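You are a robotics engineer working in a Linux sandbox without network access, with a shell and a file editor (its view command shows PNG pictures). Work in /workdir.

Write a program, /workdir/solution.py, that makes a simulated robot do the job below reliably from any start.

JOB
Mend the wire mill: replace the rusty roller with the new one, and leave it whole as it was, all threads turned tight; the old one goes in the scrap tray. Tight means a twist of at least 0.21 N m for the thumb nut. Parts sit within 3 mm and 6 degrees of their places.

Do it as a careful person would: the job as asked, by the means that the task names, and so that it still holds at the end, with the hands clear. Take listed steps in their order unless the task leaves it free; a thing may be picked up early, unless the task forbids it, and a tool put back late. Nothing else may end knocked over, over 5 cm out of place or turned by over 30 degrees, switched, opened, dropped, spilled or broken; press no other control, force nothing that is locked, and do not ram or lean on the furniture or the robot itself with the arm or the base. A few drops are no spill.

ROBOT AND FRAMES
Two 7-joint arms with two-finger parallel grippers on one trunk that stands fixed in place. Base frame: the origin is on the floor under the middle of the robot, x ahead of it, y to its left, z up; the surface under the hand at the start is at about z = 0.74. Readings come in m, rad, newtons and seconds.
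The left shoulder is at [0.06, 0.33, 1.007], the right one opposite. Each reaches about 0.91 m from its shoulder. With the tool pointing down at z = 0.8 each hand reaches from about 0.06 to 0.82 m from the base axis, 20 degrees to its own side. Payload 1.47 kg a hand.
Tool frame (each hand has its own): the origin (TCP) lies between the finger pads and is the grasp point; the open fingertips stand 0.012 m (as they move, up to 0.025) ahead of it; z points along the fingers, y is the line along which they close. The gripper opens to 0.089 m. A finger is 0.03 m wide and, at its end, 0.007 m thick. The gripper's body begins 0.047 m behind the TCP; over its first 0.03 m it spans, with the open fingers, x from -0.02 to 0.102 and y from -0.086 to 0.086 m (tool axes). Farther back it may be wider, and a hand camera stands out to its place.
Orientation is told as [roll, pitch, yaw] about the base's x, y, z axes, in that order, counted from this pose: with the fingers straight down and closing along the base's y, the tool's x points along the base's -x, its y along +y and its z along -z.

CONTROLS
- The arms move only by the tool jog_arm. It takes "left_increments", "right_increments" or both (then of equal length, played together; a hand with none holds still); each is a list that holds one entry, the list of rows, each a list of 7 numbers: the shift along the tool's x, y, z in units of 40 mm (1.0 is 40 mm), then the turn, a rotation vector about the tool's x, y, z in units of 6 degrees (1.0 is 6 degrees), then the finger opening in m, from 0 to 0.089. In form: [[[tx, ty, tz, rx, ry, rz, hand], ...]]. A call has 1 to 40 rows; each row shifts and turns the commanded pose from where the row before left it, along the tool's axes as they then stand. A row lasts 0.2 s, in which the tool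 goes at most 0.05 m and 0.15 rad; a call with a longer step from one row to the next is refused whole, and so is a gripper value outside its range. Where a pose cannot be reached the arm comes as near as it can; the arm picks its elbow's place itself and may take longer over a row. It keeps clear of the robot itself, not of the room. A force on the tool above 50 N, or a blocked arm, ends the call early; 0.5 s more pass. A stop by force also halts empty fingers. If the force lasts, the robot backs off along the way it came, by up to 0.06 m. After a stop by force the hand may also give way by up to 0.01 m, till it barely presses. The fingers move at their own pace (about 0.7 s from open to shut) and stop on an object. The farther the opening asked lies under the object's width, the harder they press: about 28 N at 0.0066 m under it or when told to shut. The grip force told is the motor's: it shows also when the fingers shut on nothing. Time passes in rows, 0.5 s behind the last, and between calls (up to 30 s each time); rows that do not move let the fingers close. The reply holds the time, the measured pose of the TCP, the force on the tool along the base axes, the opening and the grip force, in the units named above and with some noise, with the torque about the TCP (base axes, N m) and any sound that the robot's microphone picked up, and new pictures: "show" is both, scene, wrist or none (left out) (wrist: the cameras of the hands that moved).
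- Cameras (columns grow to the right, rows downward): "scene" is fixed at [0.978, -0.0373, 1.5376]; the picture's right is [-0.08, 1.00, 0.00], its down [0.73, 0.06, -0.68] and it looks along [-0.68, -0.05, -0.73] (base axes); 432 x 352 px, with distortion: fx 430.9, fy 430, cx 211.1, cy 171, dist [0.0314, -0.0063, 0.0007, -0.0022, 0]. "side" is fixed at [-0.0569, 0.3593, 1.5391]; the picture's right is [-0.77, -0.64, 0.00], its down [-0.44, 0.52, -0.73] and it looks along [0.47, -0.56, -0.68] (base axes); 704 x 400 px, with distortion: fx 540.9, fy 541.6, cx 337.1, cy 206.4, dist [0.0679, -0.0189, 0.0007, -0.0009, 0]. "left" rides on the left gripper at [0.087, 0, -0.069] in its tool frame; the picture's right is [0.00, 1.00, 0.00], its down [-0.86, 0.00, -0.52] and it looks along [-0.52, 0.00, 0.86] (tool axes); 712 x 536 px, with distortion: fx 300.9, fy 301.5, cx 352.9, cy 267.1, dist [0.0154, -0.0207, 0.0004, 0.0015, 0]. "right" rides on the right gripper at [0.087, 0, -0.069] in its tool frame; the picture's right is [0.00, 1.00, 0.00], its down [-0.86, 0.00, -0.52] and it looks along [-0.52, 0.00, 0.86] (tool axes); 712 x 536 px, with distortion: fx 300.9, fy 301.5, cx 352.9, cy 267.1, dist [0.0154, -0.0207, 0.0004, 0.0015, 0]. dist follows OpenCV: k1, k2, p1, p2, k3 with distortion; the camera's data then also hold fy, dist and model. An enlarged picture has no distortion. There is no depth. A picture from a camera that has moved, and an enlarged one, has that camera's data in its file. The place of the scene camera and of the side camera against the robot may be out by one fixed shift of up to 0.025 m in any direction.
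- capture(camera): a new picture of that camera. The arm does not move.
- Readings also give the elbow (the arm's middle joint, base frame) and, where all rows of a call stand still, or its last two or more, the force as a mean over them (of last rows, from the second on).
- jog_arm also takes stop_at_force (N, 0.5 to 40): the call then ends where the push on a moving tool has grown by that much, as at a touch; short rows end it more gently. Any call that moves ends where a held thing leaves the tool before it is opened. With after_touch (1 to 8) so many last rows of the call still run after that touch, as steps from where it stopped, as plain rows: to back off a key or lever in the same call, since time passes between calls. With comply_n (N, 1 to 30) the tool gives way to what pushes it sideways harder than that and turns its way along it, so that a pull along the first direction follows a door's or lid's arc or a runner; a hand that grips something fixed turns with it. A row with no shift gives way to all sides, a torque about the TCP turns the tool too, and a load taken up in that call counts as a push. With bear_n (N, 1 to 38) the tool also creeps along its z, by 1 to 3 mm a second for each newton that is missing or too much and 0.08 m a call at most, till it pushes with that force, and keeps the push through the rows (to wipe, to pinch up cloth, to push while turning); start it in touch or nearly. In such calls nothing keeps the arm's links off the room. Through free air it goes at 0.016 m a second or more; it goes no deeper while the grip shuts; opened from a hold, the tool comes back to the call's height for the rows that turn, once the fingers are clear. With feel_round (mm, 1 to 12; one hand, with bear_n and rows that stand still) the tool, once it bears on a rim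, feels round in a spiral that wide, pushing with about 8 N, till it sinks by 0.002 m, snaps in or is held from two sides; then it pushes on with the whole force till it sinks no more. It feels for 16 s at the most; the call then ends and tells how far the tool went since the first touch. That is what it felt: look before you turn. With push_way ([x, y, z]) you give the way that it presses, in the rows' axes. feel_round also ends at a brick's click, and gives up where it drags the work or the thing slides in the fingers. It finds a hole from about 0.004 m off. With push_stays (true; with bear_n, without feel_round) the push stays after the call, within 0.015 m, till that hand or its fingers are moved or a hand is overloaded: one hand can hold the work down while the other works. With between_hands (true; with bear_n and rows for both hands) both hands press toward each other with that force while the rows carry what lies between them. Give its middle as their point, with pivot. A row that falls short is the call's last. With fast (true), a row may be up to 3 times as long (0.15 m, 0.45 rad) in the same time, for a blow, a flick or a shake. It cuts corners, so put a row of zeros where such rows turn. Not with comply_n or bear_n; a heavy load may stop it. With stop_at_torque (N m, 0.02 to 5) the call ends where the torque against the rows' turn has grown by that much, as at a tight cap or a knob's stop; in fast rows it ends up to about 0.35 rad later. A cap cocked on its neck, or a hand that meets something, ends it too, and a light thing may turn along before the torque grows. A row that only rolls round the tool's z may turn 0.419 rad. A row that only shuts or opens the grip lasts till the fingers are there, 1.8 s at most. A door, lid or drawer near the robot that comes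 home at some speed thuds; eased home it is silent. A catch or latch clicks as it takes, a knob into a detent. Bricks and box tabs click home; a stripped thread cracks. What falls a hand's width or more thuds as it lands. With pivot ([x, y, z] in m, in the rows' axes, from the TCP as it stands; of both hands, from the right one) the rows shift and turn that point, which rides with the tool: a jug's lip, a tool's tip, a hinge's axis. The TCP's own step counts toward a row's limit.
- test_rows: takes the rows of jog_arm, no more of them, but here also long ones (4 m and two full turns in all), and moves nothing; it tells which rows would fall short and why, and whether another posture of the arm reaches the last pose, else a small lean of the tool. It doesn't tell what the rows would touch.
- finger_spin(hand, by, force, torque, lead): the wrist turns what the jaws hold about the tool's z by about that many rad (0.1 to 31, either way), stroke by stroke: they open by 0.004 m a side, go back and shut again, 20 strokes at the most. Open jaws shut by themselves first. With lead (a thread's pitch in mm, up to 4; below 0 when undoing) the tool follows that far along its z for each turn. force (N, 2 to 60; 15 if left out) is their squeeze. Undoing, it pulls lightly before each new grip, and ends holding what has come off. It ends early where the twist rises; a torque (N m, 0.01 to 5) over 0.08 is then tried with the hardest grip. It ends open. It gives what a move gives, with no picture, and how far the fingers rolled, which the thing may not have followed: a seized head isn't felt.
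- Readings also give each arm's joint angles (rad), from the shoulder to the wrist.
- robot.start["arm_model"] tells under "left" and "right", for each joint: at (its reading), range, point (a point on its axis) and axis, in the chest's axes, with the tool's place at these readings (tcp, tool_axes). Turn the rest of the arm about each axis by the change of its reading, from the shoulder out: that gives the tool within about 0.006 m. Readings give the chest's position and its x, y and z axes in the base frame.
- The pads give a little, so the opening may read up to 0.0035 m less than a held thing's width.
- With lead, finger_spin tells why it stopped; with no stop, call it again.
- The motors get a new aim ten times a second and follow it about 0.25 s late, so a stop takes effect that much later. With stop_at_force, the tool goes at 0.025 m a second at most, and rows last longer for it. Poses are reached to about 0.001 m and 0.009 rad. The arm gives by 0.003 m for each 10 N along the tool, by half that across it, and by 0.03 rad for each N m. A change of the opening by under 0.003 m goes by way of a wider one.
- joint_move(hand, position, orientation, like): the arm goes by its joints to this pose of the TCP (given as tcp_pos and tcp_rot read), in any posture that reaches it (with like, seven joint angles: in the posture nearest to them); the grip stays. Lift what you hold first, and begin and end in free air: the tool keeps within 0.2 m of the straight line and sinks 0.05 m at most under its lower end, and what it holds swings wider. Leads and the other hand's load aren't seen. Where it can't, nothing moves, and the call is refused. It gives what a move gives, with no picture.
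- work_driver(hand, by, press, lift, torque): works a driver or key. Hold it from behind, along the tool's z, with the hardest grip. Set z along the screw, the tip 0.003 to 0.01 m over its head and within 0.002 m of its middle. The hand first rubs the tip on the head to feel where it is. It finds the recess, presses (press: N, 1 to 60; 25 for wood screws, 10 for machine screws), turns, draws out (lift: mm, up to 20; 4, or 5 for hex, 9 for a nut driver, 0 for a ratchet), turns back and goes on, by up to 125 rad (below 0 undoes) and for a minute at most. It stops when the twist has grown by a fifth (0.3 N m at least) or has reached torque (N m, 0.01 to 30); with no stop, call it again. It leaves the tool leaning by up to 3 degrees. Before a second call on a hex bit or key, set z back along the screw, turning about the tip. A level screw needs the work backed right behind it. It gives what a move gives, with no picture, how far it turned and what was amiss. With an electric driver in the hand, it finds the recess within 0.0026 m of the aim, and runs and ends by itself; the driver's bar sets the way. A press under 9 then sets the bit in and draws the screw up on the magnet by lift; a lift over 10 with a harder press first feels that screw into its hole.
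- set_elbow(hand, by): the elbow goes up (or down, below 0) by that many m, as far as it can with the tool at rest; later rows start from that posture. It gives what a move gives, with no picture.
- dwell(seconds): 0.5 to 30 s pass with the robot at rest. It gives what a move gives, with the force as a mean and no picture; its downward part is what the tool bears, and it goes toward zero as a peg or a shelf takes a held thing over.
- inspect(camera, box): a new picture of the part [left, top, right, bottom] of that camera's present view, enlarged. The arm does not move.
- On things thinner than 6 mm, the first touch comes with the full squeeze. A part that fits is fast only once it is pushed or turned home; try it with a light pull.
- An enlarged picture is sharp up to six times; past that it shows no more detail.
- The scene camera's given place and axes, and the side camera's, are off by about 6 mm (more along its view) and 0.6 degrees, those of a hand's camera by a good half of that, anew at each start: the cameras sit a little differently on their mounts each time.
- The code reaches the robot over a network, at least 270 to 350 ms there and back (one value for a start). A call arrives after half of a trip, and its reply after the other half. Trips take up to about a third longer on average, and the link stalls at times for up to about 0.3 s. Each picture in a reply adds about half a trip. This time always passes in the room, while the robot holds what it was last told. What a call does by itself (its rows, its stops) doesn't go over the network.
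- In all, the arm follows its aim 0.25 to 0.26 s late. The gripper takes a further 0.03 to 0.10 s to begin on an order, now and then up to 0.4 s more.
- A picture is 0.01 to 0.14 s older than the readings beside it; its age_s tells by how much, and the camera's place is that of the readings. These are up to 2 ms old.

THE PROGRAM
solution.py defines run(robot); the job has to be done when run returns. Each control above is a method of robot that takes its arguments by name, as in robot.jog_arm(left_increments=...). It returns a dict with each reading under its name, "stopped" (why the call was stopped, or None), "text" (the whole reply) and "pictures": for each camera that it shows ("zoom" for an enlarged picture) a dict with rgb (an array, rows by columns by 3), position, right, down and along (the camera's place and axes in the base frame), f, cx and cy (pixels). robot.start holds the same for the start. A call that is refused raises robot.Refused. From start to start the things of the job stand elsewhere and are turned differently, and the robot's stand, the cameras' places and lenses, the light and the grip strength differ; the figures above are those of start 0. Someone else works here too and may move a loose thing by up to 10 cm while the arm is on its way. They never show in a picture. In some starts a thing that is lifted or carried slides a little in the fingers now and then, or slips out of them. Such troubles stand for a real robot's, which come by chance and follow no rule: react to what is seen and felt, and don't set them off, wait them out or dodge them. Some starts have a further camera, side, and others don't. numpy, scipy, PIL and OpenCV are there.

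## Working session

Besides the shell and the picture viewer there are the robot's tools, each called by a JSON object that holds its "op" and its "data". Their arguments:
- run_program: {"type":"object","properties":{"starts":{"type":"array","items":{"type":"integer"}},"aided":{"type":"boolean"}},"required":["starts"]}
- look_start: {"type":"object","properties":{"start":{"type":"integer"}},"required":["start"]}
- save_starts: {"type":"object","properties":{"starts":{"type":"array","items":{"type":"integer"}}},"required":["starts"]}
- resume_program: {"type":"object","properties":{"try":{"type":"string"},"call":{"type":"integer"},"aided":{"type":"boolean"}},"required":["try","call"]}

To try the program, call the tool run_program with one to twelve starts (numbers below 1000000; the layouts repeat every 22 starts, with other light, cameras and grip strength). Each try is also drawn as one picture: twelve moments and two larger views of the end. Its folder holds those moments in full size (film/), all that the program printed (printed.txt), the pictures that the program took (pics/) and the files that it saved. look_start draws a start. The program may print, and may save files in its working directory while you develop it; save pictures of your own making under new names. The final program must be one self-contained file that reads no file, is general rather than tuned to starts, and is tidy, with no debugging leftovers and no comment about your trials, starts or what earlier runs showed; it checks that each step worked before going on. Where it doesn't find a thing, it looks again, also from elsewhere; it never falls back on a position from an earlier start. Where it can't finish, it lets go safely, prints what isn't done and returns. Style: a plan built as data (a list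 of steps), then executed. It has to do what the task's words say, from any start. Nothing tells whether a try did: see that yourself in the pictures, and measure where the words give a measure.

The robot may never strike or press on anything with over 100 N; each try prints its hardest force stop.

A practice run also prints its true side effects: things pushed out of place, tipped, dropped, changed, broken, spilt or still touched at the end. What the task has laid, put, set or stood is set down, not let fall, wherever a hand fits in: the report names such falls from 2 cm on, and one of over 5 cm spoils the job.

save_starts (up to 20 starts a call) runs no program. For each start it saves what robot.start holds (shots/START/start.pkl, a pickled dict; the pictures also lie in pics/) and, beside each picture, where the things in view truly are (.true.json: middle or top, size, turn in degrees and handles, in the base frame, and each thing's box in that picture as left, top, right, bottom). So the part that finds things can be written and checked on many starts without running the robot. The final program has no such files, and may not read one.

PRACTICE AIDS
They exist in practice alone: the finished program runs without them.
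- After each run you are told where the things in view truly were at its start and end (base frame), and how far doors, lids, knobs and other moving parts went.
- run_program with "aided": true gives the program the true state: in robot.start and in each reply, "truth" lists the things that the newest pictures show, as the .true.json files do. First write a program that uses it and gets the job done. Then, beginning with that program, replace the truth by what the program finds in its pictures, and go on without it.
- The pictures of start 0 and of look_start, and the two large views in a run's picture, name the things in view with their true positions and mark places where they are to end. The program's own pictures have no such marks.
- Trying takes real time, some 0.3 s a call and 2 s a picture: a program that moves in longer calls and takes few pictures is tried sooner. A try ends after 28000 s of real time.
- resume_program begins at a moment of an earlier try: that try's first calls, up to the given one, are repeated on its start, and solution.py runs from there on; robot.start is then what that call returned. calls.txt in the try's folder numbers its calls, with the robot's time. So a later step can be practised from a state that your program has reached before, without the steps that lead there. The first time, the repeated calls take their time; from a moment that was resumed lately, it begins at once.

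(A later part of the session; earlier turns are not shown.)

```bash
cd /workdir && cat src/d_bench.py
```

```text
# ------------------------------------------------------------------ what is where

SURVEY_HEIGHT = 1.05                    # the fingers clear the leaflet up here
SURE, FOUND = 0.75, 0.62                # scores of a sighting
THREAD_LENGTH = 8 * MM                  # a nut rises so far till it is off its stud


class Bench:
    """The things on the table, how to find them, and how to move the hands among them."""

    def __init__(self, robot):
        self.arms = [Arm(robot, "left"), Arm(robot, "right")]
        self.fitter = self.busy = None  # the arm that works on the mill; the arm now in use
        self.views = [arm.first_view for arm in self.arms]
        self.things = {thing.name: thing for thing in (
            Thing("mill", MILL), Thing("scrap tray", TRAY), Thing("leaflet", LEAFLET),
            Thing("new roller", roller("grey"), (0, 0, 75.2)),
            Thing("rusty roller", roller("rust"), (0, 0, 75.2)),
            Thing("grooved roller", roller("dark"), (0, 0, 105.6)),
            Thing("bridge", BRIDGE, (0, 0, 130.5)),
            Thing("crank-side nut", NUT, (STUD_X, 0, 147.5)),
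            Thing("other nut", NUT, (-STUD_X, 0, 147.5)))}
        self.mill, self.tray, self.leaflet, new_roller, *self.parts = self.things.values()
        for part in self.parts:
            part.mounted = True
        self.parts.append(new_roller)
        self.terrains = {}
        self.failed = []                # poses of a hand that have not worked out
        self.mistaken = []              # where a fallen part seemed to be, but was not

    def mounted(self):
        return [part for part in self.parts if part.mounted]

    def seat(self, part):
        return self.mill.pose @ part.seat

    def solids(self, thing):
        """The solids to fit: the mill's include the parts that are in it."""
        parts = self.mounted() if thing is self.mill else []
        return thing.shape.solids + [solid.shifted(part.seat[:3, 3])
                                     for part in parts for solid in part.shape.solids]

    def standing(self, but=None):
        """The things whose place is known, other than those in a hand."""
        left_out = [but, *(arm.load for arm in self.arms), *(self.mounted() * (but is self.mill))]
        return [t for t in self.things.values() if t.pose is not None and t not in left_out]

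    def blockers(self, thing):
        """What may hide a thing from a camera."""
        held = [(arm.tool @ arm.hold, arm.load.shape.solids)
                for arm in self.arms if arm.load not in (None, thing)]
        return held + [(other.pose, other.shape.solids) for other in self.standing(thing)]

    def terrain(self, but=None):
        things = self.standing(but)
        key = b"".join(thing.pose.tobytes() for thing in things)
        if key not in self.terrains:
            self.terrains = dict([*self.terrains.items()][-2:] + [(key, Terrain(things))])
        return self.terrains[key]

    # -- seeing

    def look(self, arm):
        view = arm.look()
        note_view(self, arm, view)  #DEV
        return view

    def sight(self, thing, view, guess, leeway):
        """Fits a thing near a guessed pose, and scores it by its edges and colours."""
        blockers = self.blockers(thing)
        edges, found = view.fit(self.solids(thing), guess, leeway, blockers)
        if found is None:
            return UNSEEN
        colours = view.likeness(thing.shape, found, blockers)
        note("  sight", thing.name, "edges %.2f colours %.2f" % (edges, colours), untwist(inv(guess) @ found) / np.repeat([MM, DEG], 3))  #DEV
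        score = edges + 0.25 * colours - 0.04 * self.is_reversed(thing, found)
        return Sighting(max(score, 0) * ramp(colours, 0.1, 0.35), found)

    def is_reversed(self, thing, place):
        """Whether a pose has a roller's gear at the other end than it is believed to be."""
        return (thing in self.parts and thing.shape.order == 1 and thing in self.standing()
                and place[:3, 0] @ thing.pose[:3, 0] < 0)

    def gap(self, part, place, others=None):
        """How far a part is from the other things; below zero it would sink into the mill."""
        gaps = []
        for other in others or self.standing(part):
            skin = apply(inv(other.pose) @ place, part.shape.skin)
            gap = min(solid.distance(skin).min() for solid in other.shape.solids)
            gaps.append(gap if other is self.mill or other.mounted else max(gap, 0))
        return min(gaps)

    def taken(self, thing, place):
        """Whether a place is where another part is known to be."""
        return any(norm(other.pose[:3, 3] - place[:3, 3]) < (24 if other.shape is thing.shape else 14) * MM
                   for other in self.standing(thing) if other in self.parts)

    def plausible(self, part, sighting):
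        """A sighting that only counts if the part neither floats nor sinks into anything."""
        if not sighting.score or self.taken(part, sighting.pose):
            return UNSEEN
        doubts = sum(distance(place, sighting.pose) < 8 * MM for place in self.mistaken)
        gap = min(self.gap(part, sighting.pose), part.shape.bottom(sighting.pose) - TABLE_HEIGHT)
        score = sighting.score * 0.85 ** doubts * ramp(-abs(gap), -10 * MM, -4 * MM)
        return Sighting(score, sighting.pose)

    def unexplained(self, part, view):
        """A view without the edges of the other things."""
        return view.without([(other.pose, other.shape.solids) for other in self.standing(part)
                             if other is not self.leaflet])

    def polish(self, thing, view, guess):
        """The best of several fits about a pose, for either way round."""
        if thing.fell_at is not None:
            return self.polish_fallen(thing, view, guess)
        turns = [0] if thing.shape is NUT else [0, 4, -4, 180, 184, 176]
        return best([self.sight(thing, view, spun(guess, turn * DEG), spread(5, 5, 1, yaw=3))
                     for turn in turns])

    def polish_fallen(self, part, view, guess):
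        """The best of several fits about a pose, for any way up and on whatever is under it."""
        shape, eye, nut = part.shape, view.camera[:3, 3], part.shape is NUT

        def on_table(frame):
            """A pose moved along the line of sight till it is on the table."""
            ray = eye - frame[:3, 3]
            return pose(ray * (TABLE_HEIGHT - shape.bottom(frame)) / ray[2]) @ frame

        def fit_still(lie):
            free = spread(7, 7, 1, 10 * (0.2 < abs(lie[2, 2]) < 0.4), 0, 25 * (1 - abs(lie[2, 2])) if nut else 4)
            return self.plausible(part, self.sight(part, view, lie, turned(free, spun(lie, -heading(lie)))))

        def fit_free(start, scale):
            return self.sight(part, view, start, spread(10, 8, 8, 18, 14, 6 * (not nut)) * scale)

        def flat(frame):
            turns = {NUT: range(0, 360, 45), BRIDGE: [0]}.get(shape, [0, 180])
            return [pose(frame[:3, 3], heading(frame) + turn * DEG) for turn in turns]

        def lies(frame):
            return [shape.lying(frame)] + [
                on_table(level @ tilt(roll * DEG)) for roll in shape.rolls
                for level in flat(frame)[:1 if nut and roll != 90 else None]]

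        still = best([fit_still(lie) for lie in lies(guess)])
        for _ in range(2):
            if not 0.25 < still.score < 1:
                break
            before, level = still, flat(still.pose)[0]
            still = best([still] + [fit_still(lie) for shift in ring(8 * MM, 0, 4)
                                    for lie in lies(spun(level @ pose(shift), 20 * DEG * nut))])
            if still.score < before.score + 0.03:
                break
        if still.score > FOUND and self.gap(part, still.pose) > 12 * MM:
            return still
        askew = [facing(frame, eye) @ tilt(pitch=pitch * DEG) @ tilt(roll * DEG) for frame in flat(guess)
                 for roll, pitch in product(*(((0, 40, 140, 180), [0]) if nut else (
                     range(0, 360 if shape is BRIDGE else 180, 45), (0, -35, 35))))]
        starts = [max(frame, on_table(frame), key=lambda start: start[2, 3]) for frame in askew]
        fits = [fit_free(start, 1) for start in [guess, *starts]] + [still]
        fits = [best([fit_free(fit.pose, scale) for scale in (1, 0.3)])
                for fit in sorted(fits, key=lambda fit: -fit.score)[:4] if fit.score]
        if best(fits).score:
            ray = (best(fits).pose[:3, 3] - eye) / norm(best(fits).pose[:3, 3] - eye)
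            fits += [fit_free(pose(ray * depth * MM) @ best(fits).pose, 0.4) for depth in (-24, -12, 12, 24)]
        free = best([self.plausible(part, fit) for fit in fits])
        note("  fallen", part.name, "still %.2f free %.2f" % (still.score, free.score), *[describe(f.pose) for f in (still, free)])  #DEV
        return still if free.score < still.score + 0.05 else free

    def guesses(self, thing, view, centre, radius):
        """Poses that are worth a closer look."""
        blockers, terrain = self.blockers(thing), self.terrain(thing)
        found = view.sweep(thing.shape, centre, radius, blockers, terrain, 5)
        if thing.fell_at is not None:
            for level in (0.014, 0.06, 0.12):
                found += view.sweep(thing.shape, self.mill.pose[:2, 3], 0.11, blockers, terrain, 2,
                                    TABLE_HEIGHT + level)
            found += [raised(self.seat(thing), height) for height in np.arange(0, 0.06, 0.01)]
        return [guess for guess in found if not self.taken(thing, guess)]

    def search(self, thing, views, centre, radius):
        """The best sighting of a thing within a radius, in the first view to be sure of it."""
        found, fallen = UNSEEN, thing.fell_at is not None
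        for view in views:
            view = self.unexplained(thing, view) if fallen else view
            fits = [self.sight(thing, view, guess, spread(9, 9, 1 + 4 * fallen, yaw=6))
                    for guess in self.guesses(thing, view, centre, radius)]
            for _ in range(3 if fallen else 1):
                rough = best(fits)
                if rough.score < (0.2 if fallen else FOUND - 0.15):
                    break
                found = best([found, self.polish(thing, view, rough.pose)] + [rough] * (not fallen))
                fits = [fit for fit in fits if fit.score and apart(fit.pose, rough.pose) > 8 * MM]
            if found.score > SURE:
                break
        note("search", thing.name, "%.2f" % found.score, describe(found.pose))  #DEV
        return found

    def lookouts(self, centre):
        """Yields views of a place from above it, then from all around it."""
        carrying = [arm for arm in self.arms if arm.load]
        arms = carrying or sorted(self.arms, key=lambda arm: norm(arm.shoulder[:2] - centre))
        offsets = np.r_[np.zeros((1, 3)), ring(0.2, 0, 4)][:, :2]
        for offset, arm in product(offsets, arms):
            for wind in (80 * DEG, 280 * DEG):
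                self.travel(arm, arm.lookout(centre + offset, SURVEY_HEIGHT, wind))
                yield self.look(arm)

    def find(self, thing, views, centre, radius):
        """Finds a thing in these views, or else goes and looks for it from elsewhere."""
        found = self.search(thing, views, centre, radius)
        for count, view in enumerate(self.lookouts(centre) if found.score < FOUND else ()):
            if thing.fell_at is not None and count < 2:
                self.keep_track(view, centre, but=thing)
            found = best([found, self.search(thing, [view], centre, max(radius, 0.35))])
            if found.score > (FOUND if count else SURE):
                break
            if count == 3 and thing in self.parts and thing.fell_at is None:
                thing.fell_at = centre
        if found.score < FOUND:
            if thing in self.parts and thing.pose is not None:
                thing.lose(thing.pose)
            raise Missing(f"the {thing.name} is not to be seen")
        self.believe(thing, found.pose)

    def keep_track(self, view, centre, but):
        """Notes the new places of loose things that a falling part has pushed aside."""
        for thing in self.standing(but):
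            loose = thing is self.tray or (thing in self.parts and not thing.mounted)
            if (loose and thing.fell_at is None and norm(thing.pose[:2, 3] - centre) < 0.25
                    and self.sight(thing, view, thing.pose, spread(3, 3, 1, yaw=2)).score < FOUND):
                found = self.search(thing, [view], thing.pose[:2, 3], 0.06)
                if found.score > SURE:
                    self.believe(thing, found.pose)

    def believe(self, thing, place):
        """Notes where a thing was seen. A fallen part may have dropped back into its seat."""
        if thing.fell_at is None:
            thing.pose = thing.shape.lying(place)
            return
        thing.pose, seat = thing.shape.plain(place), self.seat(thing)
        height = place[2, 3] - seat[2, 3]
        in_line = thing.shape is NUT or thing.shape is BRIDGE or place[:3, 0] @ seat[:3, 0] > 0
        if (apart(place, seat) < 3 * MM and lean(thing.pose) < 6 * DEG and in_line
                and abs(height) < 3 * MM + THREAD_LENGTH * (thing.shape is NUT)):
            thing.pose, thing.mounted, thing.height, thing.fell_at = seat, True, height, None

    def follow_up(self, thing, view):
        """Brings the pose of a loose thing up to date. Tells whether it was about where believed."""
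        before = thing.pose
        found = self.polish(thing, view if thing.fell_at is None else self.unexplained(thing, view), before)
        if found.score < FOUND:
            found = self.search(thing, [view], before[:2, 3], 0.14)
            if found.score < FOUND:
                self.mistaken.append(before)
                self.find(thing, [], before[:2, 3], 0.14)
            else:
                self.believe(thing, found.pose)
            return False
        self.believe(thing, min((found.pose @ turn for turn in thing.shape.symmetries),
                                key=lambda same: distance(before, same)))
        return True

    def calibrate(self, views):
        """Fits the mill's pose and the mounts of the hand cameras to all the views at once."""
        solids = self.solids(self.mill)
        fits = [(view, view.fit(solids, self.mill.pose, spread(14, 14, 6, 1, 1, 3), []))
                for view in views]
        note("calibrate", [round(fit.score, 2) for _, fit in fits])  #DEV
        seen = [(view, inv(view.camera) @ fit.pose) for view, fit in fits if fit.score > 0.42]
        if sum(view.mount is self.fitter.mount for view, _ in seen) < 3:
            raise Trouble("the mill is not clear in enough views")
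        leeway = np.r_[spread(50, 50, yaw=10), np.tile(spread(4, 4, 4, 0.5, 0.5, 0.5), 2)]
        for reach in (0, 0, 3, 2, 2, 2):
            rates, offsets, weights = [], [], []
            for view, alone in seen:
                outline = view.outline(solids, self.mill.pose, [])
                if reach:
                    found, weight = view.nearest_edges(outline, reach)
                else:
                    found = outline.by_pose @ untwist(inv(self.mill.pose) @ view.camera @ alone)
                    weight = np.ones(len(found))
                rates.append(np.hstack([outline.by_pose] + [
                    outline.by_mount * (view.mount is arm.mount) for arm in self.arms]))
                offsets.append(found)
                weights.append(weight)
            moved = np.concatenate([np.zeros(6)] + [arm.mount for arm in self.arms])
            step = solve(*map(np.concatenate, (rates, offsets, weights)), moved, leeway)
            self.mill.pose = self.mill.pose @ twist(step[:6])
            for arm, change in zip(self.arms, step[6:].reshape(2, 6)):
                arm.mount += change
        note("mill", untwist(self.mill.pose), [round(w.mean(), 2) for w in weights], *[arm.mount / np.repeat([MM, DEG], 3) for arm in self.arms])  #DEV
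        for part in self.mounted():
            part.pose = self.seat(part)

    def find_leaflet(self, views):
        """The leaflet is only an obstacle, so its colours place it well enough."""
        self.leaflet.pose = None
        blockers, centre = self.blockers(self.leaflet), self.mill.pose[:2, 3]
        guesses = [guess for view in views
                   for guess in view.sweep(LEAFLET, centre, 0.45, blockers, Terrain([]), 2)]
        scores = [sorted(view.likeness(LEAFLET, guess, blockers) for view in views)[-3:]
                  for guess in guesses]
        scores = np.mean(scores, axis=1)
        note("leaflet", [(round(s, 2), untwist(inv(self.mill.pose) @ g)[[0, 1, 5]].round(3).tolist()) for s, g in sorted(zip(scores, guesses), key=lambda x: -x[0])[:6]])  #DEV
        if scores.max() > 0.55:
            place = guesses[scores.argmax()]
            for step in (1, 0.3):
                near = [place @ pose((0, y * 7 * MM, 0), yaw * 2.5 * DEG)
                        for y, yaw in grid(range(-3, 4), range(-2, 3)) * step]
                place = max(near, key=lambda guess: sum(
                    view.likeness(LEAFLET_FOOT, guess, blockers) for view in views))
            self.leaflet.pose = place

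    @cached_property
    def roughness(self):
        """A function that tells how little places on the table look like bare wood."""
        corner, cell, count = self.mill.pose[:2, 3] - 0.4, 5 * MM, 160
        points = np.c_[corner + grid(range(count), range(count)) * cell,
                       np.full(count ** 2, TABLE_HEIGHT)]
        rough = np.ones((count, count))
        for view in self.views:
            pixels, shown = view.project(points, [(self.mill.pose, MILL.solids)])
            energy = cv2.GaussianBlur(view.slopes[..., 0] + view.slopes[..., 2], (0, 0), 2.5)
            odd = np.max([ramp(np.sqrt(energy), 0.012, 0.025)]
                         + [view.colours[name] for name in ("blue", "red", "dark")], axis=0)
            seen = sample(odd, pixels.reshape(count, count, 2))
            rough = np.minimum(rough, np.where(shown.reshape(count, count), seen, 1))
        rough = cv2.dilate(rough, np.ones((5, 5)))
        note_map(rough)  #DEV
        return lambda places: map_coordinates(rough, (places[:, :2] - corner).T / cell, order=0,
                                              mode="nearest")

    # -- moving about

    def travel(self, arm, goal):
        """Takes a hand to a pose by a low way that is clear, with the other arm out of it."""
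        if self.busy not in (arm, None):
            self.travel(self.busy, self.busy.rest())
        self.busy = arm
        if arm.miss(goal) < 2 * MM:
            return
        self.square_up(arm)
        plans = [self.clear_way(arm, route, goal) for route in arm.routes(goal)]
        cost, lack, path = min(plans, key=lambda plan: plan[0])
        note("travel", arm.side, "lack %.4f rows %d top %.3f" % (lack, len(path), max(p[2, 3] for p in path)), np.round([p[0] for p in plans]), arm.polar(goal))  #DEV
        if lack > 4 * MM:
            raise Trouble(f"there is no clear way for the {arm.side} hand")
        arm.follow(path)
        self.square_up(arm)

    def clear_way(self, arm, route, goal):
        """Lifts a route over the things. Returns its cost, the room it lacks, and its poses."""
        terrain, skin = self.terrain(), arm.skin()
        heights = np.array([tool[2, 3] for tool in route])
        lifts = [0.015 - terrain.headroom(tool, skin, 0.022, TABLE_HEIGHT + 0.022) for tool in route]
        wanted = maximum_filter1d(heights + lifts, 3)
        wanted = np.maximum(wanted, heights[[0, -1]].min() if arm.load else heights)
        path = [arm.drawn_in(raised(tool, lift)) for tool, lift in zip(route, wanted - heights)]
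        shifts = np.array([apart(a, b) for a, b in zip(route, path)])
        lack = max([0] + [4 * MM - terrain.headroom(path[k], skin, 6 * MM)
                          for k in np.flatnonzero(shifts > MM)])
        cost = np.sum(1 + 10 * (wanted - TABLE_HEIGHT) + 200 * shifts)
        return cost + 1e5 * lack, lack, path + [goal]

    def square_up(self, arm):
        """Undoes the elbow's drift to one side, if the empty hand has room to sway."""
        if (abs(arm.joints[2]) > 0.5 and not arm.load and arm.tool[2, 2] < -0.99
                and self.terrain().headroom(arm.tool, arm.skin(), 0.02) > 0.018):
            arm.swing(arm.tool)
```

```bash
cd /workdir && cat dev/lg.sh; for s in 27 3; do echo == $s; grep -E "lowered|truth|TROUBLE|spot|UPSET|RIGHT|SLIP|slip" runs/025_start$s/log.txt | cut -c1-150 | sed 's/0\././g' | head -70; done
```

```text
#!/bin/bash
# lg.sh run from to [exclude]
grep -v "  sight\|settle\|${4:- jog \|travel\|view}" runs/$1/log.txt | sed 's/np.float64//g;s/np.True_/True/;s/np.False_/False/;s/  */ /g;s/ q \[.*\]//;s/ roller//g;s/\([ (-]\)0\./\1./g' | awk -v a=$2 -v b=$3 '$1>=a && $1<=b' | cut -c1-${W:-190}
== 27
   .0 #0       truth new roller (.307, .202, .755) 69.0 0
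   .0 #0       truth grooved roller (.632, .103, .846) -45.0 0
   .0 #0       truth mill bridge (.629, .106, .869) -45.0 0
   .0 #0       truth thumb nut (.573, .162, .885) -45.0 0
   .0 #0       truth thumb nut (.685, .05, .885) -45.0 0
   .0 #0       truth rusty roller (.632, .103, .815) -45.0 0
  16.2 #4       truth wire mill leaflet (.897, .221, .873) -51.0 0
  16.2 #4       truth scrap tray (.693, -.148, .752) -45.0 0
  55.0 #19       truth new roller (.306, .203, .755) 69.0 0
  71.5 #21 TROUBLE upset the left arm fell short of its aim
  71.5 #21 spot new roller (.0400 -.1700 .0153 y172 p-0 r0) (.5356 -.0392 .7715 y127 p0 r-1)
  75.5 #22 TROUBLE upset the left arm fell short of its aim
  75.5 #22 spot new roller (-.0200 -.1550 .0153 y172 p-0 r0) (.5038 .0138 .7715 y128 p0 r-1)
  77.8 #24       truth new roller (.502, .016, .793) 127.0 2
  77.8 #24       truth grooved roller (.633, .103, .846) -45.0 0
  77.8 #24       truth thumb nut (.685, .05, .885) -36.0 0
  84.0 #27 lowered True (.5054 .0104 .7559 y127 p0 r0) .6
  87.0 #30       truth new roller (.503, .015, .755) 127.0 0
  87.0 #30       truth thumb nut (.573, .162, .885) -45.0 0
 123.2 #45 UPSET
 134.6 #48       truth new roller (.622, .406, .755) -67.0 109
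 134.6 #48 RIGHTING (.6199 .4113 .7547 y-67 p-0 r-75)
 168.6 #60 spot new roller (-.2000 .1450 .0188 y-22 p0 r-34) (.5780 .3485 .7741 y113 p0 r-40)
 173.2 #62       truth new roller (.593, .344, .8) -67.0 147
 179.3 #65 lowered True (.5895 .3513 .7576 y-67 p0 r-34) -1.2
 183.7 #69       truth new roller (.582, .343, .755) -67.0 180
 202.1 #77 spot new roller (-.2000 .1300 .0153 y-23 p0 r-0) (.5796 .3417 .7717 y113 p0 r1)
 205.4 #79       truth new roller (.581, .335, .796) -68.0 180
 211.6 #82 lowered True (.5799 .3421 .7550 y-68 p0 r0) -.2
 214.6 #85       truth new roller (.582, .338, .755) -68.0 180
 224.3 #90 spot new roller (-.2000 .1300 .0153 y-23 p0 r-0) (.5794 .3401 .7721 y112 p0 r-0)
 226.8 #92       truth new roller (.581, .335, .795) -68.0 180
 233.0 #95 lowered True (.5790 .3405 .7551 y-67 p-0 r-0) -.2
 236.0 #98       truth new roller (.582, .336, .755) -67.0 180
 25.6 #107 spot new roller (-.2000 .1300 .0153 y-23 p0 r-0) (.5793 .3406 .7716 y112 p-0 r0)
 253.2 #109       truth new roller (.581, .334, .795) -67.0 180
 257.1 #111 lowered True (.5786 .3402 .7713 y-67 p-0 r0) 16.0
 258.4 #112 TROUBLE right the new roller slipped out of the left hand
 264.8 #116       truth new roller (.58, .336, .755) -67.0 180
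 264.8 #116 RIGHTING (.5788 .3418 .7552 y-68 p-0 r-0)
 304.1 #127 spot new roller (-.2000 .1300 .0153 y-22 p0 r-0) (.5786 .3407 .7711 y-67 p-1 r-0)
 307.4 #129       truth new roller (.582, .335, .794) -67.0 180
 313.4 #132 lowered True (.5796 .3400 .7562 y-67 p0 r-0) .9
 316.4 #135       truth new roller (.581, .335, .755) -67.0 180
 327.6 #141 spot new roller (-.2000 .1300 .0153 y-23 p0 r-0) (.5793 .3403 .7721 y-68 p0 r0)
 329.9 #143       truth new roller (.581, .336, .795) -68.0 180
 335.6 #146 lowered True (.5793 .3395 .7562 y-68 p0 r-0) .9
 338.7 #149       truth new roller (.581, .335, .755) -68.0 180
 35.1 #155 spot new roller (-.2000 .1300 .0153 y-23 p0 r-0) (.5793 .3406 .7725 y-68 p-0 r-0)
 353.0 #157       truth new roller (.582, .335, .794) -68.0 180
 359.1 #160 lowered True (.5795 .3405 .7558 y-68 p0 r-0) .6
 362.1 #163       truth new roller (.581, .336, .755) -68.0 180
 373.9 #170 spot new roller (-.2000 .1300 .0153 y-23 p0 r-0) (.5795 .3400 .7721 y-68 p-0 r0)
 376.1 #172       truth new roller (.582, .336, .795) -68.0 180
 382.3 #175 lowered True (.5791 .3405 .7561 y-68 p0 r0) .8
 397.5 #185 spot new roller (-.2000 .1300 .0153 y-23 p0 r-0) (.5794 .3404 .7718 y-68 p-0 r-0)
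 399.9 #186 TROUBLE right the new roller slipped out of the left hand
 411.1 #190       truth new roller (.636, .358, .755) -65.0 0
 411.1 #190 RIGHTING (.6335 .3637 .7553 y-65 p-0 r0)
 445.6 #200       truth new roller (.635, .358, .755) -65.0 0
 445.6 #200 spot new roller (-.1400 .1450 .0153 y-20 p0 r-0) (.6323 .3105 .7720 y115 p1 r1)
 449.5 #202       truth new roller (.636, .303, .796) -65.0 1
 455.6 #205 lowered True (.6324 .3089 .7554 y-64 p-0 r-0) .1
 458.7 #208       truth new roller (.635, .305, .755) -64.0 0
 472.9 #217 spot new roller (-.1400 .1450 .0153 y-20 p0 r-0) (.6327 .3080 .7728 y116 p0 r-0)
 475.0 #219       truth new roller (.635, .304, .794) -64.0 0
 481.0 #222 lowered True (.6330 .3086 .7553 y-64 p-0 r-0) .0
 484.0 #225       truth new roller (.636, .305, .755) -64.0 0
 497.2 #233 spot new roller (-.1400 .1450 .0153 y-20 p0 r-0) (.6324 .3087 .7721 y115 p-0 r0)
 499.7 #235       truth new roller (.634, .304, .795) -65.0 0
== 3
   .0 #0       truth new roller (.637, -.032, .755) -87.0 0
   .0 #0       truth grooved roller (.52, .075, .846) -9.0 0
   .0 #0       truth mill bridge (.52, .08, .869) -9.0 0
   .0 #0       truth thumb nut (.52, .159, .885) -9.0 0
   .0 #0       truth thumb nut (.52, .001, .885) -9.0 0
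   .0 #0       truth rusty roller (.52, .075, .815) -9.0 0
   .0 #0       truth scrap tray (.385, -.145, .752) -9.0 0
  19.2 #4       truth wire mill leaflet (.775, -.015, .873) -91.0 0
  6.8 #19 TROUBLE upset the fingers missed the new roller
  74.5 #25       truth new roller (.594, -.11, .755) -88.0 0
 129.4 #41 TROUBLE upset the right arm fell short of its aim
 135.9 #42 TROUBLE upset the right arm fell short of its aim
```

```bash
cd /workdir && sed -n 1,250p src/a_shapes.py
```

```text
"""Mend the wire mill: swap the rusty roller for the new one and screw the mill together again.

The hand cameras find the things by fitting their known shapes to the pictures. PLAN, at the
end of the file, lists the steps of the job; each is checked, and tried again if it failed.
"""
import copy
import math
from collections import namedtuple
from functools import cached_property, lru_cache, partial
from itertools import chain, compress, islice, product

import cv2
import numpy as np
from numpy.linalg import inv, norm
from scipy.ndimage import map_coordinates, maximum_filter1d
from scipy.spatial import ConvexHull
from scipy.spatial.transform import Rotation

MM = 0.001
DEG = np.pi / 180
TURN = 2 * np.pi
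TABLE_HEIGHT = 0.74


class Trouble(Exception):
    """A step did not work out."""


class Missing(Trouble):
    """A thing was not to be seen from any side."""


# ------------------------------------------------------------------ poses (4 x 4 matrices)

def pose(place=(0, 0, 0), yaw=0.0):
    return twist([*place, 0, 0, yaw])


def tilt(roll=0.0, pitch=0.0):
    return twist([0, 0, 0, roll, pitch, 0])


def twist(step):
    """The pose with this shift and this rotation vector."""
    result = np.eye(4)
    result[:3, :3] = Rotation.from_rotvec(step[3:]).as_matrix()
    result[:3, 3] = step[:3]
    return result


def untwist(frame):
    return np.r_[frame[:3, 3], Rotation.from_matrix(frame[:3, :3]).as_rotvec()]


def apply(frame, points):
    return np.asarray(points) @ frame[:3, :3].T + frame[:3, 3]


def raised(frame, height):
    return pose((0, 0, height)) @ frame


def spun(frame, angle):
    """A pose turned about the vertical through its own origin."""
    return pose(frame[:3, 3], angle) @ pose(-frame[:3, 3]) @ frame


def righted(frame, up):
    """A pose turned the shortest way, till this direction of its own points straight up."""
    axis = np.cross(up, frame[2, :3])
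    angle = np.arctan2(norm(axis), frame[2, :3] @ up)
    return frame @ twist([0, 0, 0, *axis / np.sinc(angle / np.pi)])


def heading(frame):
    if abs(frame[2, 0]) > 0.9:
        return np.arctan2(-frame[0, 1], frame[1, 1])
    return np.arctan2(frame[1, 0], frame[0, 0])


def facing(frame, point):
    """A pose rolled about its x till its z is nearest to a point."""
    _, y, z = apply(inv(frame), point)
    return frame @ tilt(np.arctan2(-y, z))


def lean(frame):
    """The angle between the frame's z and the vertical."""
    return np.arccos(np.clip(frame[2, 2], -1, 1))


def apart(a, b):
    """The level distance between two poses."""
    return norm(a[:2, 3] - b[:2, 3])


def distance(a, b):
    """How far two poses differ, with a degree counting as about a millimetre."""
    change = untwist(inv(a) @ b)
    return max(norm(change[:3]), 0.06 * norm(change[3:]))


def wrap(angle):
    return (angle + np.pi) % TURN - np.pi


def grid(*axes):
    return np.array(list(product(*[np.atleast_1d(axis) for axis in axes])), float)


def ring(radius, z, count=12):
    angle = np.arange(count) * TURN / count
    return np.c_[radius * np.cos(angle), radius * np.sin(angle), np.full(count, z)]


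# ------------------------------------------------------------------ shapes (sizes in mm)

class Solid:
    """A box, or a cylinder along one of the axes.

    A hollow one only shows its rims. The weight is what its edges count for in a picture.
    """

    def __init__(self, x, y, z, axis=None, bevel=1.0, hollow=False, weight=1.0):
        low, high = np.sort([x, y, z], axis=1).T * MM
        self.centre, self.half = (low + high) / 2, (high - low) / 2
        self.axis, self.bevel, self.hollow, self.weight = axis, bevel * MM, hollow, weight

    def shifted(self, offset):
        spans = (self.centre + offset + np.outer([-1, 1], self.half)).T / MM
        return Solid(*spans, self.axis, self.bevel / MM, self.hollow)

    @cached_property
    def skin(self):
        """Points all over the surface."""
        spacing = max(7 * MM, self.half.max() / 12)
        unit = grid(*[np.linspace(-1, 1, int(2 * h / spacing) + 2) for h in self.half])
        unit = unit[np.abs(unit).max(axis=1) == 1]
        if self.axis is not None:
            across = np.arange(3) != self.axis
            unit[:, across] /= np.maximum(norm(unit[:, across], axis=1), 1)[:, None]
        return self.centre + unit * self.half

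    def distance(self, points):
        """How far points are outside the solid; below zero inside."""
        over = np.abs(points - self.centre) - self.half
        if self.axis is not None:
            across = np.arange(3) != self.axis
            radial = norm((points - self.centre)[:, across], axis=1) - self.half[across][0]
            over = np.c_[over[:, self.axis], radial]
        return norm(np.maximum(over, 0), axis=1) + np.minimum(over.max(axis=1), 0)

    def hides(self, points, eye):
        """Whether the line of sight from each point to the eye passes through the solid."""
        half = (self.half - (0.6 if self.axis is None else 0.3) * MM)[:, None]
        start, way = (points - self.centre).T.copy(), (eye - points + 1e-9).T.copy()
        a, b = (-half - start) / way, (half - start) / way
        enter, leave = np.minimum(a, b).max(axis=0), np.maximum(a, b).min(axis=0)
        if self.axis is not None:
            across = np.arange(3) != self.axis
            start, way = start[across], way[across]
            square, mixed = (way * way).sum(axis=0), (start * way).sum(axis=0)
            root = mixed ** 2 - square * ((start * start).sum(axis=0) - half[across][0] ** 2)
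            root = np.sqrt(np.maximum(root, 0))
            enter = np.maximum(enter, (-mixed - root) / square)
            leave = np.minimum(leave, (-mixed + root) / square)
        return (leave > np.maximum(enter, 0)) & (enter < 1)

    def edges(self, eye):
        """Points on the edges that face the eye, with the directions of these edges."""
        found = [np.zeros((0, 2, 3))]
        for a in range(3) if self.axis is None else [self.axis]:
            order = [a, (a + 1) % 3, (a + 2) % 3]
            half, sight = self.half[order].tolist(), (eye - self.centre)[order].tolist()
            count = min(int(half[0] / (2 * MM)) + 2, 24)
            rows = [(half[0] * (1.7 * k / (count - 1) - 0.85), y, z, 1, 0, 0)
                    for y, z in self.corners(half[1:], sight[1:]) for k in range(count)]
            if self.axis is not None:
                count, radius = int(half[1] / MM) + 14, half[1]
                circle = [(math.cos(k * TURN / count), math.sin(k * TURN / count)) for k in range(count)]
                rows += [(end, y * radius, z * radius, 0, -z, y)
                         for end in (-half[0], half[0]) for y, z in circle
                         if sight[0] / end > 1 or y * sight[1] + z * sight[2] > radius]
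            found.append(np.reshape(rows, (-1, 2, 3))[:, :, np.argsort(order)])
        return np.concatenate(found) + [self.centre, (0, 0, 0)]

    def corners(self, half, sight):
        """Where the edges along one axis cross the section across it, as seen from a point."""
        if self.axis is not None:
            radius, far = half[0], math.hypot(*sight)
            if far <= radius or self.hollow:
                return []
            middle, wide = math.atan2(sight[1], sight[0]), math.acos(radius / far)
            return [(radius * math.cos(a), radius * math.sin(a)) for a in (middle - wide, middle + wide)]
        found = []
        for out_y, out_z in product((-1, 1), repeat=2):
            y, z = out_y * (half[0] - self.bevel), out_z * (half[1] - self.bevel)
            view_y, view_z = sight[0] - y, sight[1] - z
            faces = (out_y * view_y > 0) + (out_z * view_z > 0)
            if faces == 1:
                side = view_y * out_z - view_z * out_y
                out_y, out_z = -view_z * side, view_y * side
            if faces:
                scale = self.bevel / math.hypot(out_y, out_z)
                found.append((y + scale * out_y, z + scale * out_z))
        return found


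def hidden(solids, points, eye):
    """Which of the points are hidden from the eye by any of the solids."""
    result = np.zeros(len(points), bool)
    if len(points):
        low, high = points.min(axis=0), points.max(axis=0)
        centres = np.array([solid.centre for solid in solids]) - (low + high) / 2
        reaches = np.array([solid.half for solid in solids]) + (high - low) / 2
        bounds = np.array([centres - reaches, centres + reaches]) / (eye - (low + high) / 2 + 1e-9)
        near = bounds.max(axis=0).min(axis=1) > np.maximum(bounds.min(axis=0).max(axis=1), 0)
        for solid in compress(solids, near):
            if not solid.hollow:
                result |= solid.hides(points, eye)
    return result


def box(half_x, half_y, z, bevel=1.0):
    return Solid((-half_x, half_x), (-half_y, half_y), z, bevel=bevel)


def post(x, y, z, radius, hollow=False):
    return Solid((x - radius, x + radius), (y - radius, y + radius), z, axis=2, hollow=hollow)


def shaft(x, z, radius, weight=1.0):
    return Solid(x, (-radius, radius), (z - radius, z + radius), axis=0, weight=weight)


def mirrored(make):
    return [solid for side in (-1, 1) for solid in make(side)]


def hull(points):
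    return points[ConvexHull(points).vertices]


class Shape:
    """Solids, and what tells them in a picture.

    Patches are (colour, weight, points); a weight below zero asks for any other colour. Lines are
    (direction, weight, points), and help where glare bleaches the colours. Order is that of the
    shape's symmetry about z.
    """
```

```bash
cd /workdir && awk '$1>=54 && $1<=78' runs/025_start27/log.txt | grep -v "  sight" | cut -c1-260; echo; awk '$1>=50 && $1<=137' runs/025_start3/log.txt | grep -v "  sight" | cut -c1-260
```

```text
  55.0 #18     jog l 1  [0.3049, 0.2, 0.772] [-0.2  0.  68.9] F [0.6, -1.0, 0.2] Tz -0.05 w 0.0301 24.9 q [ 0.79 -0.2  -0.35  2.93 -0.18  0.4  -1.33] 
  55.0 #19       truth new roller (0.306, 0.203, 0.755) 69.0 0
  55.0 #19 view left 5
  55.0 #19 hold new roller 0.69 [ 2.706  0.433 16.233 -0.921 -0.188  0.459]
  55.0 #19 travel left lack 0.0000 rows 19 top 0.881 [34. 64. 71. 63.] [ 0.657 -0.721  0.818  3.231]
  69.6 #20     jog l 21  [0.5542, -0.1032, 0.8196] [ 54.2   0.  143.8] F [-0.1, -0.2, -4.5] Tz 0.01 w 0.0301 25.9 q [ 0.53  1.   -0.17  1.15  1.07  1.44 -0.62] 
  71.5 #21     jog l 5  [0.5612, -0.1103, 0.7995] [ 53.6   2.2 143.6] F [0.3, -1.1, -5.9] Tz 0.0 w 0.0301 24.9 q [ 0.52  1.06 -0.15  1.1   1.07  1.41 -0.65] the left wrist leant on something, up to 39 N | hardest press of base, trunk or arm so far: 39 N
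  71.5 #21 TROUBLE upset the left arm fell short of its aim
  71.5 #21 ===== upset
  71.5 #21 spot new roller (0.0400 -0.1700 0.0153 y172 p-0 r0) (0.5356 -0.0392 0.7715 y127 p0 r-1)
  71.5 #21 travel left lack 0.0000 rows 10 top 0.879 [17. 24. 26. 58.] [ 0.602 -0.66   0.812  2.883]
  75.5 #22     jog l 12  [0.5266, -0.0342, 0.7916] [  0.4  -2.  127.5] F [0.5, -0.1, -6.6] Tz 0.01 w 0.0301 25.6 q [ 1.09  0.72 -0.53  1.64  0.42  0.94 -0.51] the left wrist leant on something, up to 42 N | hardest press of base, trunk or arm so far: 42 N
  75.5 #22 TROUBLE upset the left arm fell short of its aim
  75.5 #22 ===== upset
  75.5 #22 spot new roller (-0.0200 -0.1550 0.0153 y172 p-0 r0) (0.5038 0.0138 0.7715 y128 p0 r-1)
  75.5 #22 travel left lack 0.0000 rows 5 top 0.812 [ 7.  8.  9. 27.] [ 0.545 -0.619  0.812  2.844]
  77.8 #23     jog l 5  [0.5037, 0.0134, 0.8117] [ -1.   -0.2 127.5] F [-0.4, 0.9, -6.8] Tz 0.0 w 0.0301 25.5 q [ 1.18  0.53 -0.61  1.91  0.38  0.82 -0.55] hardest press of base, trunk or arm so far: 42 N
  77.8 #24       truth new roller (0.502, 0.016, 0.793) 127.0 2
  77.8 #24       truth grooved roller (0.633, 0.103, 0.846) -45.0 0
  77.8 #24       truth thumb nut (0.685, 0.05, 0.885) -36.0 0
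  77.8 #24 view left 6
  77.8 #24 hold new roller 0.82 [ 2.222  0.596 18.466  0.263  0.594  0.054]

  50.0 #12     jog l 1  [0.6162, -0.0531, 0.8458] [-15.7 -14.2  96.9] F [0.0, 0.9, -0.1] Tz 0.01 w 0.0471 0.1 q [ 0.53  0.87  0.3   1.17 -0.65  1.21 -0.49] 
  50.0 #12 settle [ 2.014 -1.022 -1.501  0.2    0.263 -0.054]
  50.0 #13 view left 4
  50.0 #13 way new roller ('left', 'cost 5.10', np.False_, np.float64(0.047), '(0.6334 -0.0308 0.7747 y97 p-14 r-16)')
  52.6 #14     jog l 1  [0.6135, -0.051, 0.8446] [-15.3 -14.5  97.2] F [0.4, -0.6, -0.2] Tz 0.0 w 0.0471 0.0 q [ 0.53  0.86  0.31  1.18 -0.64  1.22 -0.48] 
  53.6 #15     jog l 1  [0.6159, -0.0515, 0.8446] [-15.3 -14.5  97.2] F [-0.1, 0.2, -0.3] Tz -0.02 w 0.0471 0.1 q [ 0.53  0.87  0.3   1.16 -0.64  1.22 -0.49] 
  53.6 #15 settle [ 0.309 -0.126 -0.006 -0.211 -0.023 -0.014]
  57.6 #16     jog l 16 {'stop_at_force': 5} [0.6339, -0.0313, 0.775] [-15.3 -14.5  97.2] F [-0.8, -0.2, 0.4] Tz -0.02 w 0.0471 0.1 q [ 0.5   0.97  0.27  1.19 -0.68  1.09 -0.47] 
  58.6 #17     jog l 1  [0.6334, -0.0307, 0.7739] [-15.9 -14.6  97.3] F [-0.3, -0.2, -0.2] Tz 0.02 w 0.0471 0.1 q [ 0.51  0.96  0.26  1.2  -0.68  1.08 -0.46] 
  59.6 #18     jog l 1  [0.6335, -0.0306, 0.7751] [-15.5 -14.   97.2] F [0.1, 0.4, 0.8] Tz -0.01 w 0.0471 0.1 q [ 0.5   0.96  0.27  1.21 -0.68  1.07 -0.47] 
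  59.6 #18 settle [-0.254 -0.254 -0.33  -0.025  0.489 -0.098]
  60.8 #19     jog l 1  [0.6331, -0.0311, 0.7748] [-15.6 -14.1  97.2] F [0.2, 0.6, 0.3] Tz 0.0 w 0.0204 0.1 q [ 0.5   0.96  0.27  1.21 -0.68  1.07 -0.47] 
  60.8 #19 TROUBLE upset the fingers missed the new roller
  60.8 #19 ===== upset
  62.0 #20     jog l 1  [0.6331, -0.0311, 0.7748] [-15.6 -14.1  97.2] F [0.3, -0.3, 0.8] Tz 0.0 w 0.0412 0.1 q [ 0.5   0.96  0.27  1.21 -0.68  1.07 -0.47] 
  63.2 #21     jog l 2  [0.6287, -0.0308, 0.7757] [-15.6 -14.1  97.2] F [-0.6, -0.2, 0.0] Tz 0.0 w 0.0412 0.0 q [ 0.5   0.95  0.27  1.23 -0.68  1.06 -0.46] 
  65.0 #22     jog l 5  [0.6102, -0.0518, 0.8445] [-15.5 -14.1  97.1] F [-0.1, 0.0, -0.7] Tz 0.01 w 0.0412 0.0 q [ 0.53  0.84  0.3   1.21 -0.64  1.19 -0.48] 
  65.0 #22 way new roller ('left', 'cost 6.43', np.False_, np.float64(0.04), '(0.6383 -0.0262 0.7718 y-87 p0 r-0)')
  65.0 #22 travel left lack 0.0000 rows 28 top 0.886 [ 83.  70. 122. 119.] [ 0.679 -0.552  0.847  5.321]
  73.0 #23     jog l 28  [0.6399, -0.0256, 0.8475] [  0.    0.2 -86.8] F [0.5, 1.1, -0.5] Tz 0.01 w 0.0412 0.1 q [ 0.54  0.88  0.02  1.09 -0.02  1.18  2.19] 
  74.5 #24     jog l 1  [0.6395, -0.0253, 0.8467] [ -0.1   0.3 -86.8] F [0.9, 0.2, 0.0] Tz -0.01 w 0.0405 0.1 q [ 0.54  0.88  0.02  1.09 -0.02  1.18  2.19] 
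  74.5 #24 settle [0.841 1.248 0.1   0.114 0.287 0.047]
  74.5 #25       truth new roller (0.594, -0.11, 0.755) -88.0 0
  74.5 #25 view left 5
  74.5 #25 search new roller 0.00 -
  74.5 #25 search new roller 0.00 -
  74.5 #25 travel left lack 0.0000 rows 33 top 1.100 [107. 148. 185. 146.] [0.3   0.436 1.1   3.142]
  83.9 #26     jog l 33  [0.3312, 0.4573, 1.0978] [   0.4    0.1 -154.8] F [-1.0, -0.6, -0.2] Tz 0.02 w 0.0405 0.0 q [-0.08 -0.62 -0.25  2.2  -0.14  1.55  0.16] 
  83.9 #26 travel right lack 0.0000 rows 30 top 1.100 [126. 191. 184. 173.] [0.636 0.484 1.05  1.396]
  91.0 #27     jog r 30  [0.6211, -0.032, 1.0477] [  0.2   0.  108. ] F [0.1, 0.2, -0.6] Tz 0.01 w 0.0889 0.1 q [ 0.29  0.68  0.4   0.88 -0.25  1.62  1.85] 
  91.0 #28 view right 6
  91.0 #28 search new roller 0.78 (0.5936 -0.1014 0.7553 y-88 p-0 r-0)
  91.0 #28 way new roller ('right', 'cost 4.56', np.False_, np.float64(0.047), '(0.5936 -0.1014 0.7718 y-88 p0 r-0)')
  91.0 #28 travel right lack 0.0000 rows 29 top 1.047 [ 74. 109.  64. 130.] [0.581 0.405 0.847 4.348]
 100.6 #29     jog r 33  [0.5922, -0.1029, 0.8482] [  0.    0.  -87.6] F [-0.8, 0.2, -0.4] Tz 0.0 w 0.0889 0.1 q [-0.34  0.72  0.93  1.7  -0.65  1.06 -0.81] 
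 102.7 #30     jog r 0 swing [0.593, -0.1033, 0.8487] [  0.    0.1 -87.8] F [-0.2, 0.5, -0.1] Tz 0.02 w 0.0889 0.0 q [ 0.39  0.49  0.02  1.74 -0.01  0.92 -1.2 ] 
 104.1 #31     jog r 1  [0.5922, -0.1032, 0.8487] [  0.    0.1 -87.8] F [0.6, -0.4, -0.7] Tz 0.04 w 0.0471 0.0 q [ 0.39  0.48  0.02  1.74 -0.01  0.92 -1.2 ] 
 104.1 #31 settle [-1.733 -1.449 -1.9   -0.     0.115  0.09 ]
 104.1 #32 view right 7
 104.1 #32 way new roller ('right', 'cost 3.56', np.False_, np.float64(0.047), '(0.5943 -0.1054 0.7718 y-88 p0 r-0)')
 106.0 #33     jog r 1  [0.5948, -0.106, 0.8472] [  0.1  -0.4 -87.8] F [-0.2, -0.4, 0.0] Tz 0.05 w 0.0471 0.1 q [ 0.39  0.49  0.02  1.73 -0.02  0.92 -1.2 ] 
 106.0 #33 settle [-0.598  0.504 -0.4   -0.115 -0.401 -0.052]
 110.0 #34     jog r 16 {'stop_at_force': 5} [0.5948, -0.1041, 0.7717] [  0.    0.1 -87.8] F [-1.3, -0.3, -0.2] Tz -0.03 w 0.0471 0.1 q [ 0.38  0.62  0.03  1.76 -0.02  0.76 -1.2 ] 
 111.0 #35     jog r 1  [0.5939, -0.1058, 0.7718] [  0.    0.1 -87.8] F [0.2, 0.1, -0.6] Tz 0.02 w 0.0471 0.0 q [ 0.38  0.62  0.03  1.77 -0.02  0.75 -1.2 ] 
 111.0 #35 settle [-0.364 -0.388 -0.     0.     0.115 -0.052]
 112.4 #36     jog r 1  [0.594, -0.1058, 0.772] [  0.    0.1 -87.8] F [0.2, -0.7, 1.2] Tz -0.03 w 0.0294 24.7 q [ 0.37  0.62  0.03  1.77 -0.02  0.75 -1.2 ] 
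 112.4 #37 view right 8
 112.4 #37 hold new roller 0.81 [-2.232  0.24  17.429 -0.337  0.895  0.038]
 112.4 #37 travel right lack 0.0000 rows 22 top 0.942 [ 56. 328.  81.  83.] [0.453 0.884 0.819 1.499]
 124.7 #38     jog r 28  [0.3476, 0.0213, 0.8186] [ 54.7  -0.2 136.6] F [0.0, 0.2, -6.4] Tz -0.01 w 0.0294 25.5 q [ 0.95  1.   -0.15  1.08  0.13  2.02  1.55] 
 126.3 #39     jog r 4  [0.3491, 0.0213, 0.7824] [ 53.9  -0.6 136.6] F [-0.7, 0.8, -5.4] Tz 0.01 w 0.0294 25.0 q [ 0.94  1.05 -0.15  1.1   0.14  1.94  1.54] the right wrist leant on something, up to 17 N
 127.7 #40     jog r 1  [0.3484, 0.0219, 0.784] [ 54.3  -0.7 136.6] F [0.0, -0.4, 0.5] Tz -0.02 w 0.0603 0.2 q [ 0.94  1.06 -0.15  1.08  0.14  1.96  1.54] the right wrist leant on something, up to 22 N
 129.4 #41     jog r 3  [0.3603, 0.0571, 0.8026] [ 54.6  -1.7 134.8] F [-35.5, 3.6, 0.7] Tz -0.45 w 0.0603 0.0 q [ 0.89  1.29 -0.11  0.59  0.18  2.21  1.62] the right wrist leant on something, up to 42 N | hardest press of base, trunk or arm so far: 40 N
 129.4 #41 TROUBLE upset the right arm fell short of its aim
 129.4 #41 ===== upset
 129.4 #41 way new roller ('right', 'cost 4.56', np.False_, np.float64(0.047), '(0.5943 -0.1054 0.7718 y-88 p0 r-0)')
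 129.4 #41 travel right lack 0.0000 rows 22 top 0.944 [ 58.  82. 381.  90.] [0.58  0.398 0.847 4.352]
 135.9 #42     jog r 25  [0.6115, -0.1089, 0.8555] [  0.6  -0.6 -86.2] F [0.1, -0.5, 0.1] Tz -0.05 w 0.0603 0.0 q [ 0.23  0.53  0.19  1.66 -0.13  0.96 -1.17] hardest press of base, trunk or arm so far: 40 N
 135.9 #42 TROUBLE upset the right arm fell short of its aim
 135.9 #42 ===== put down what is in the hand
 135.9 #42 ===== withdraw the hand
 135.9 #42 travel right lack 0.0000 rows 25 top 1.100 [ 81. 103. 127. 105.] [ 0.3   -0.436  1.1    3.142]
```

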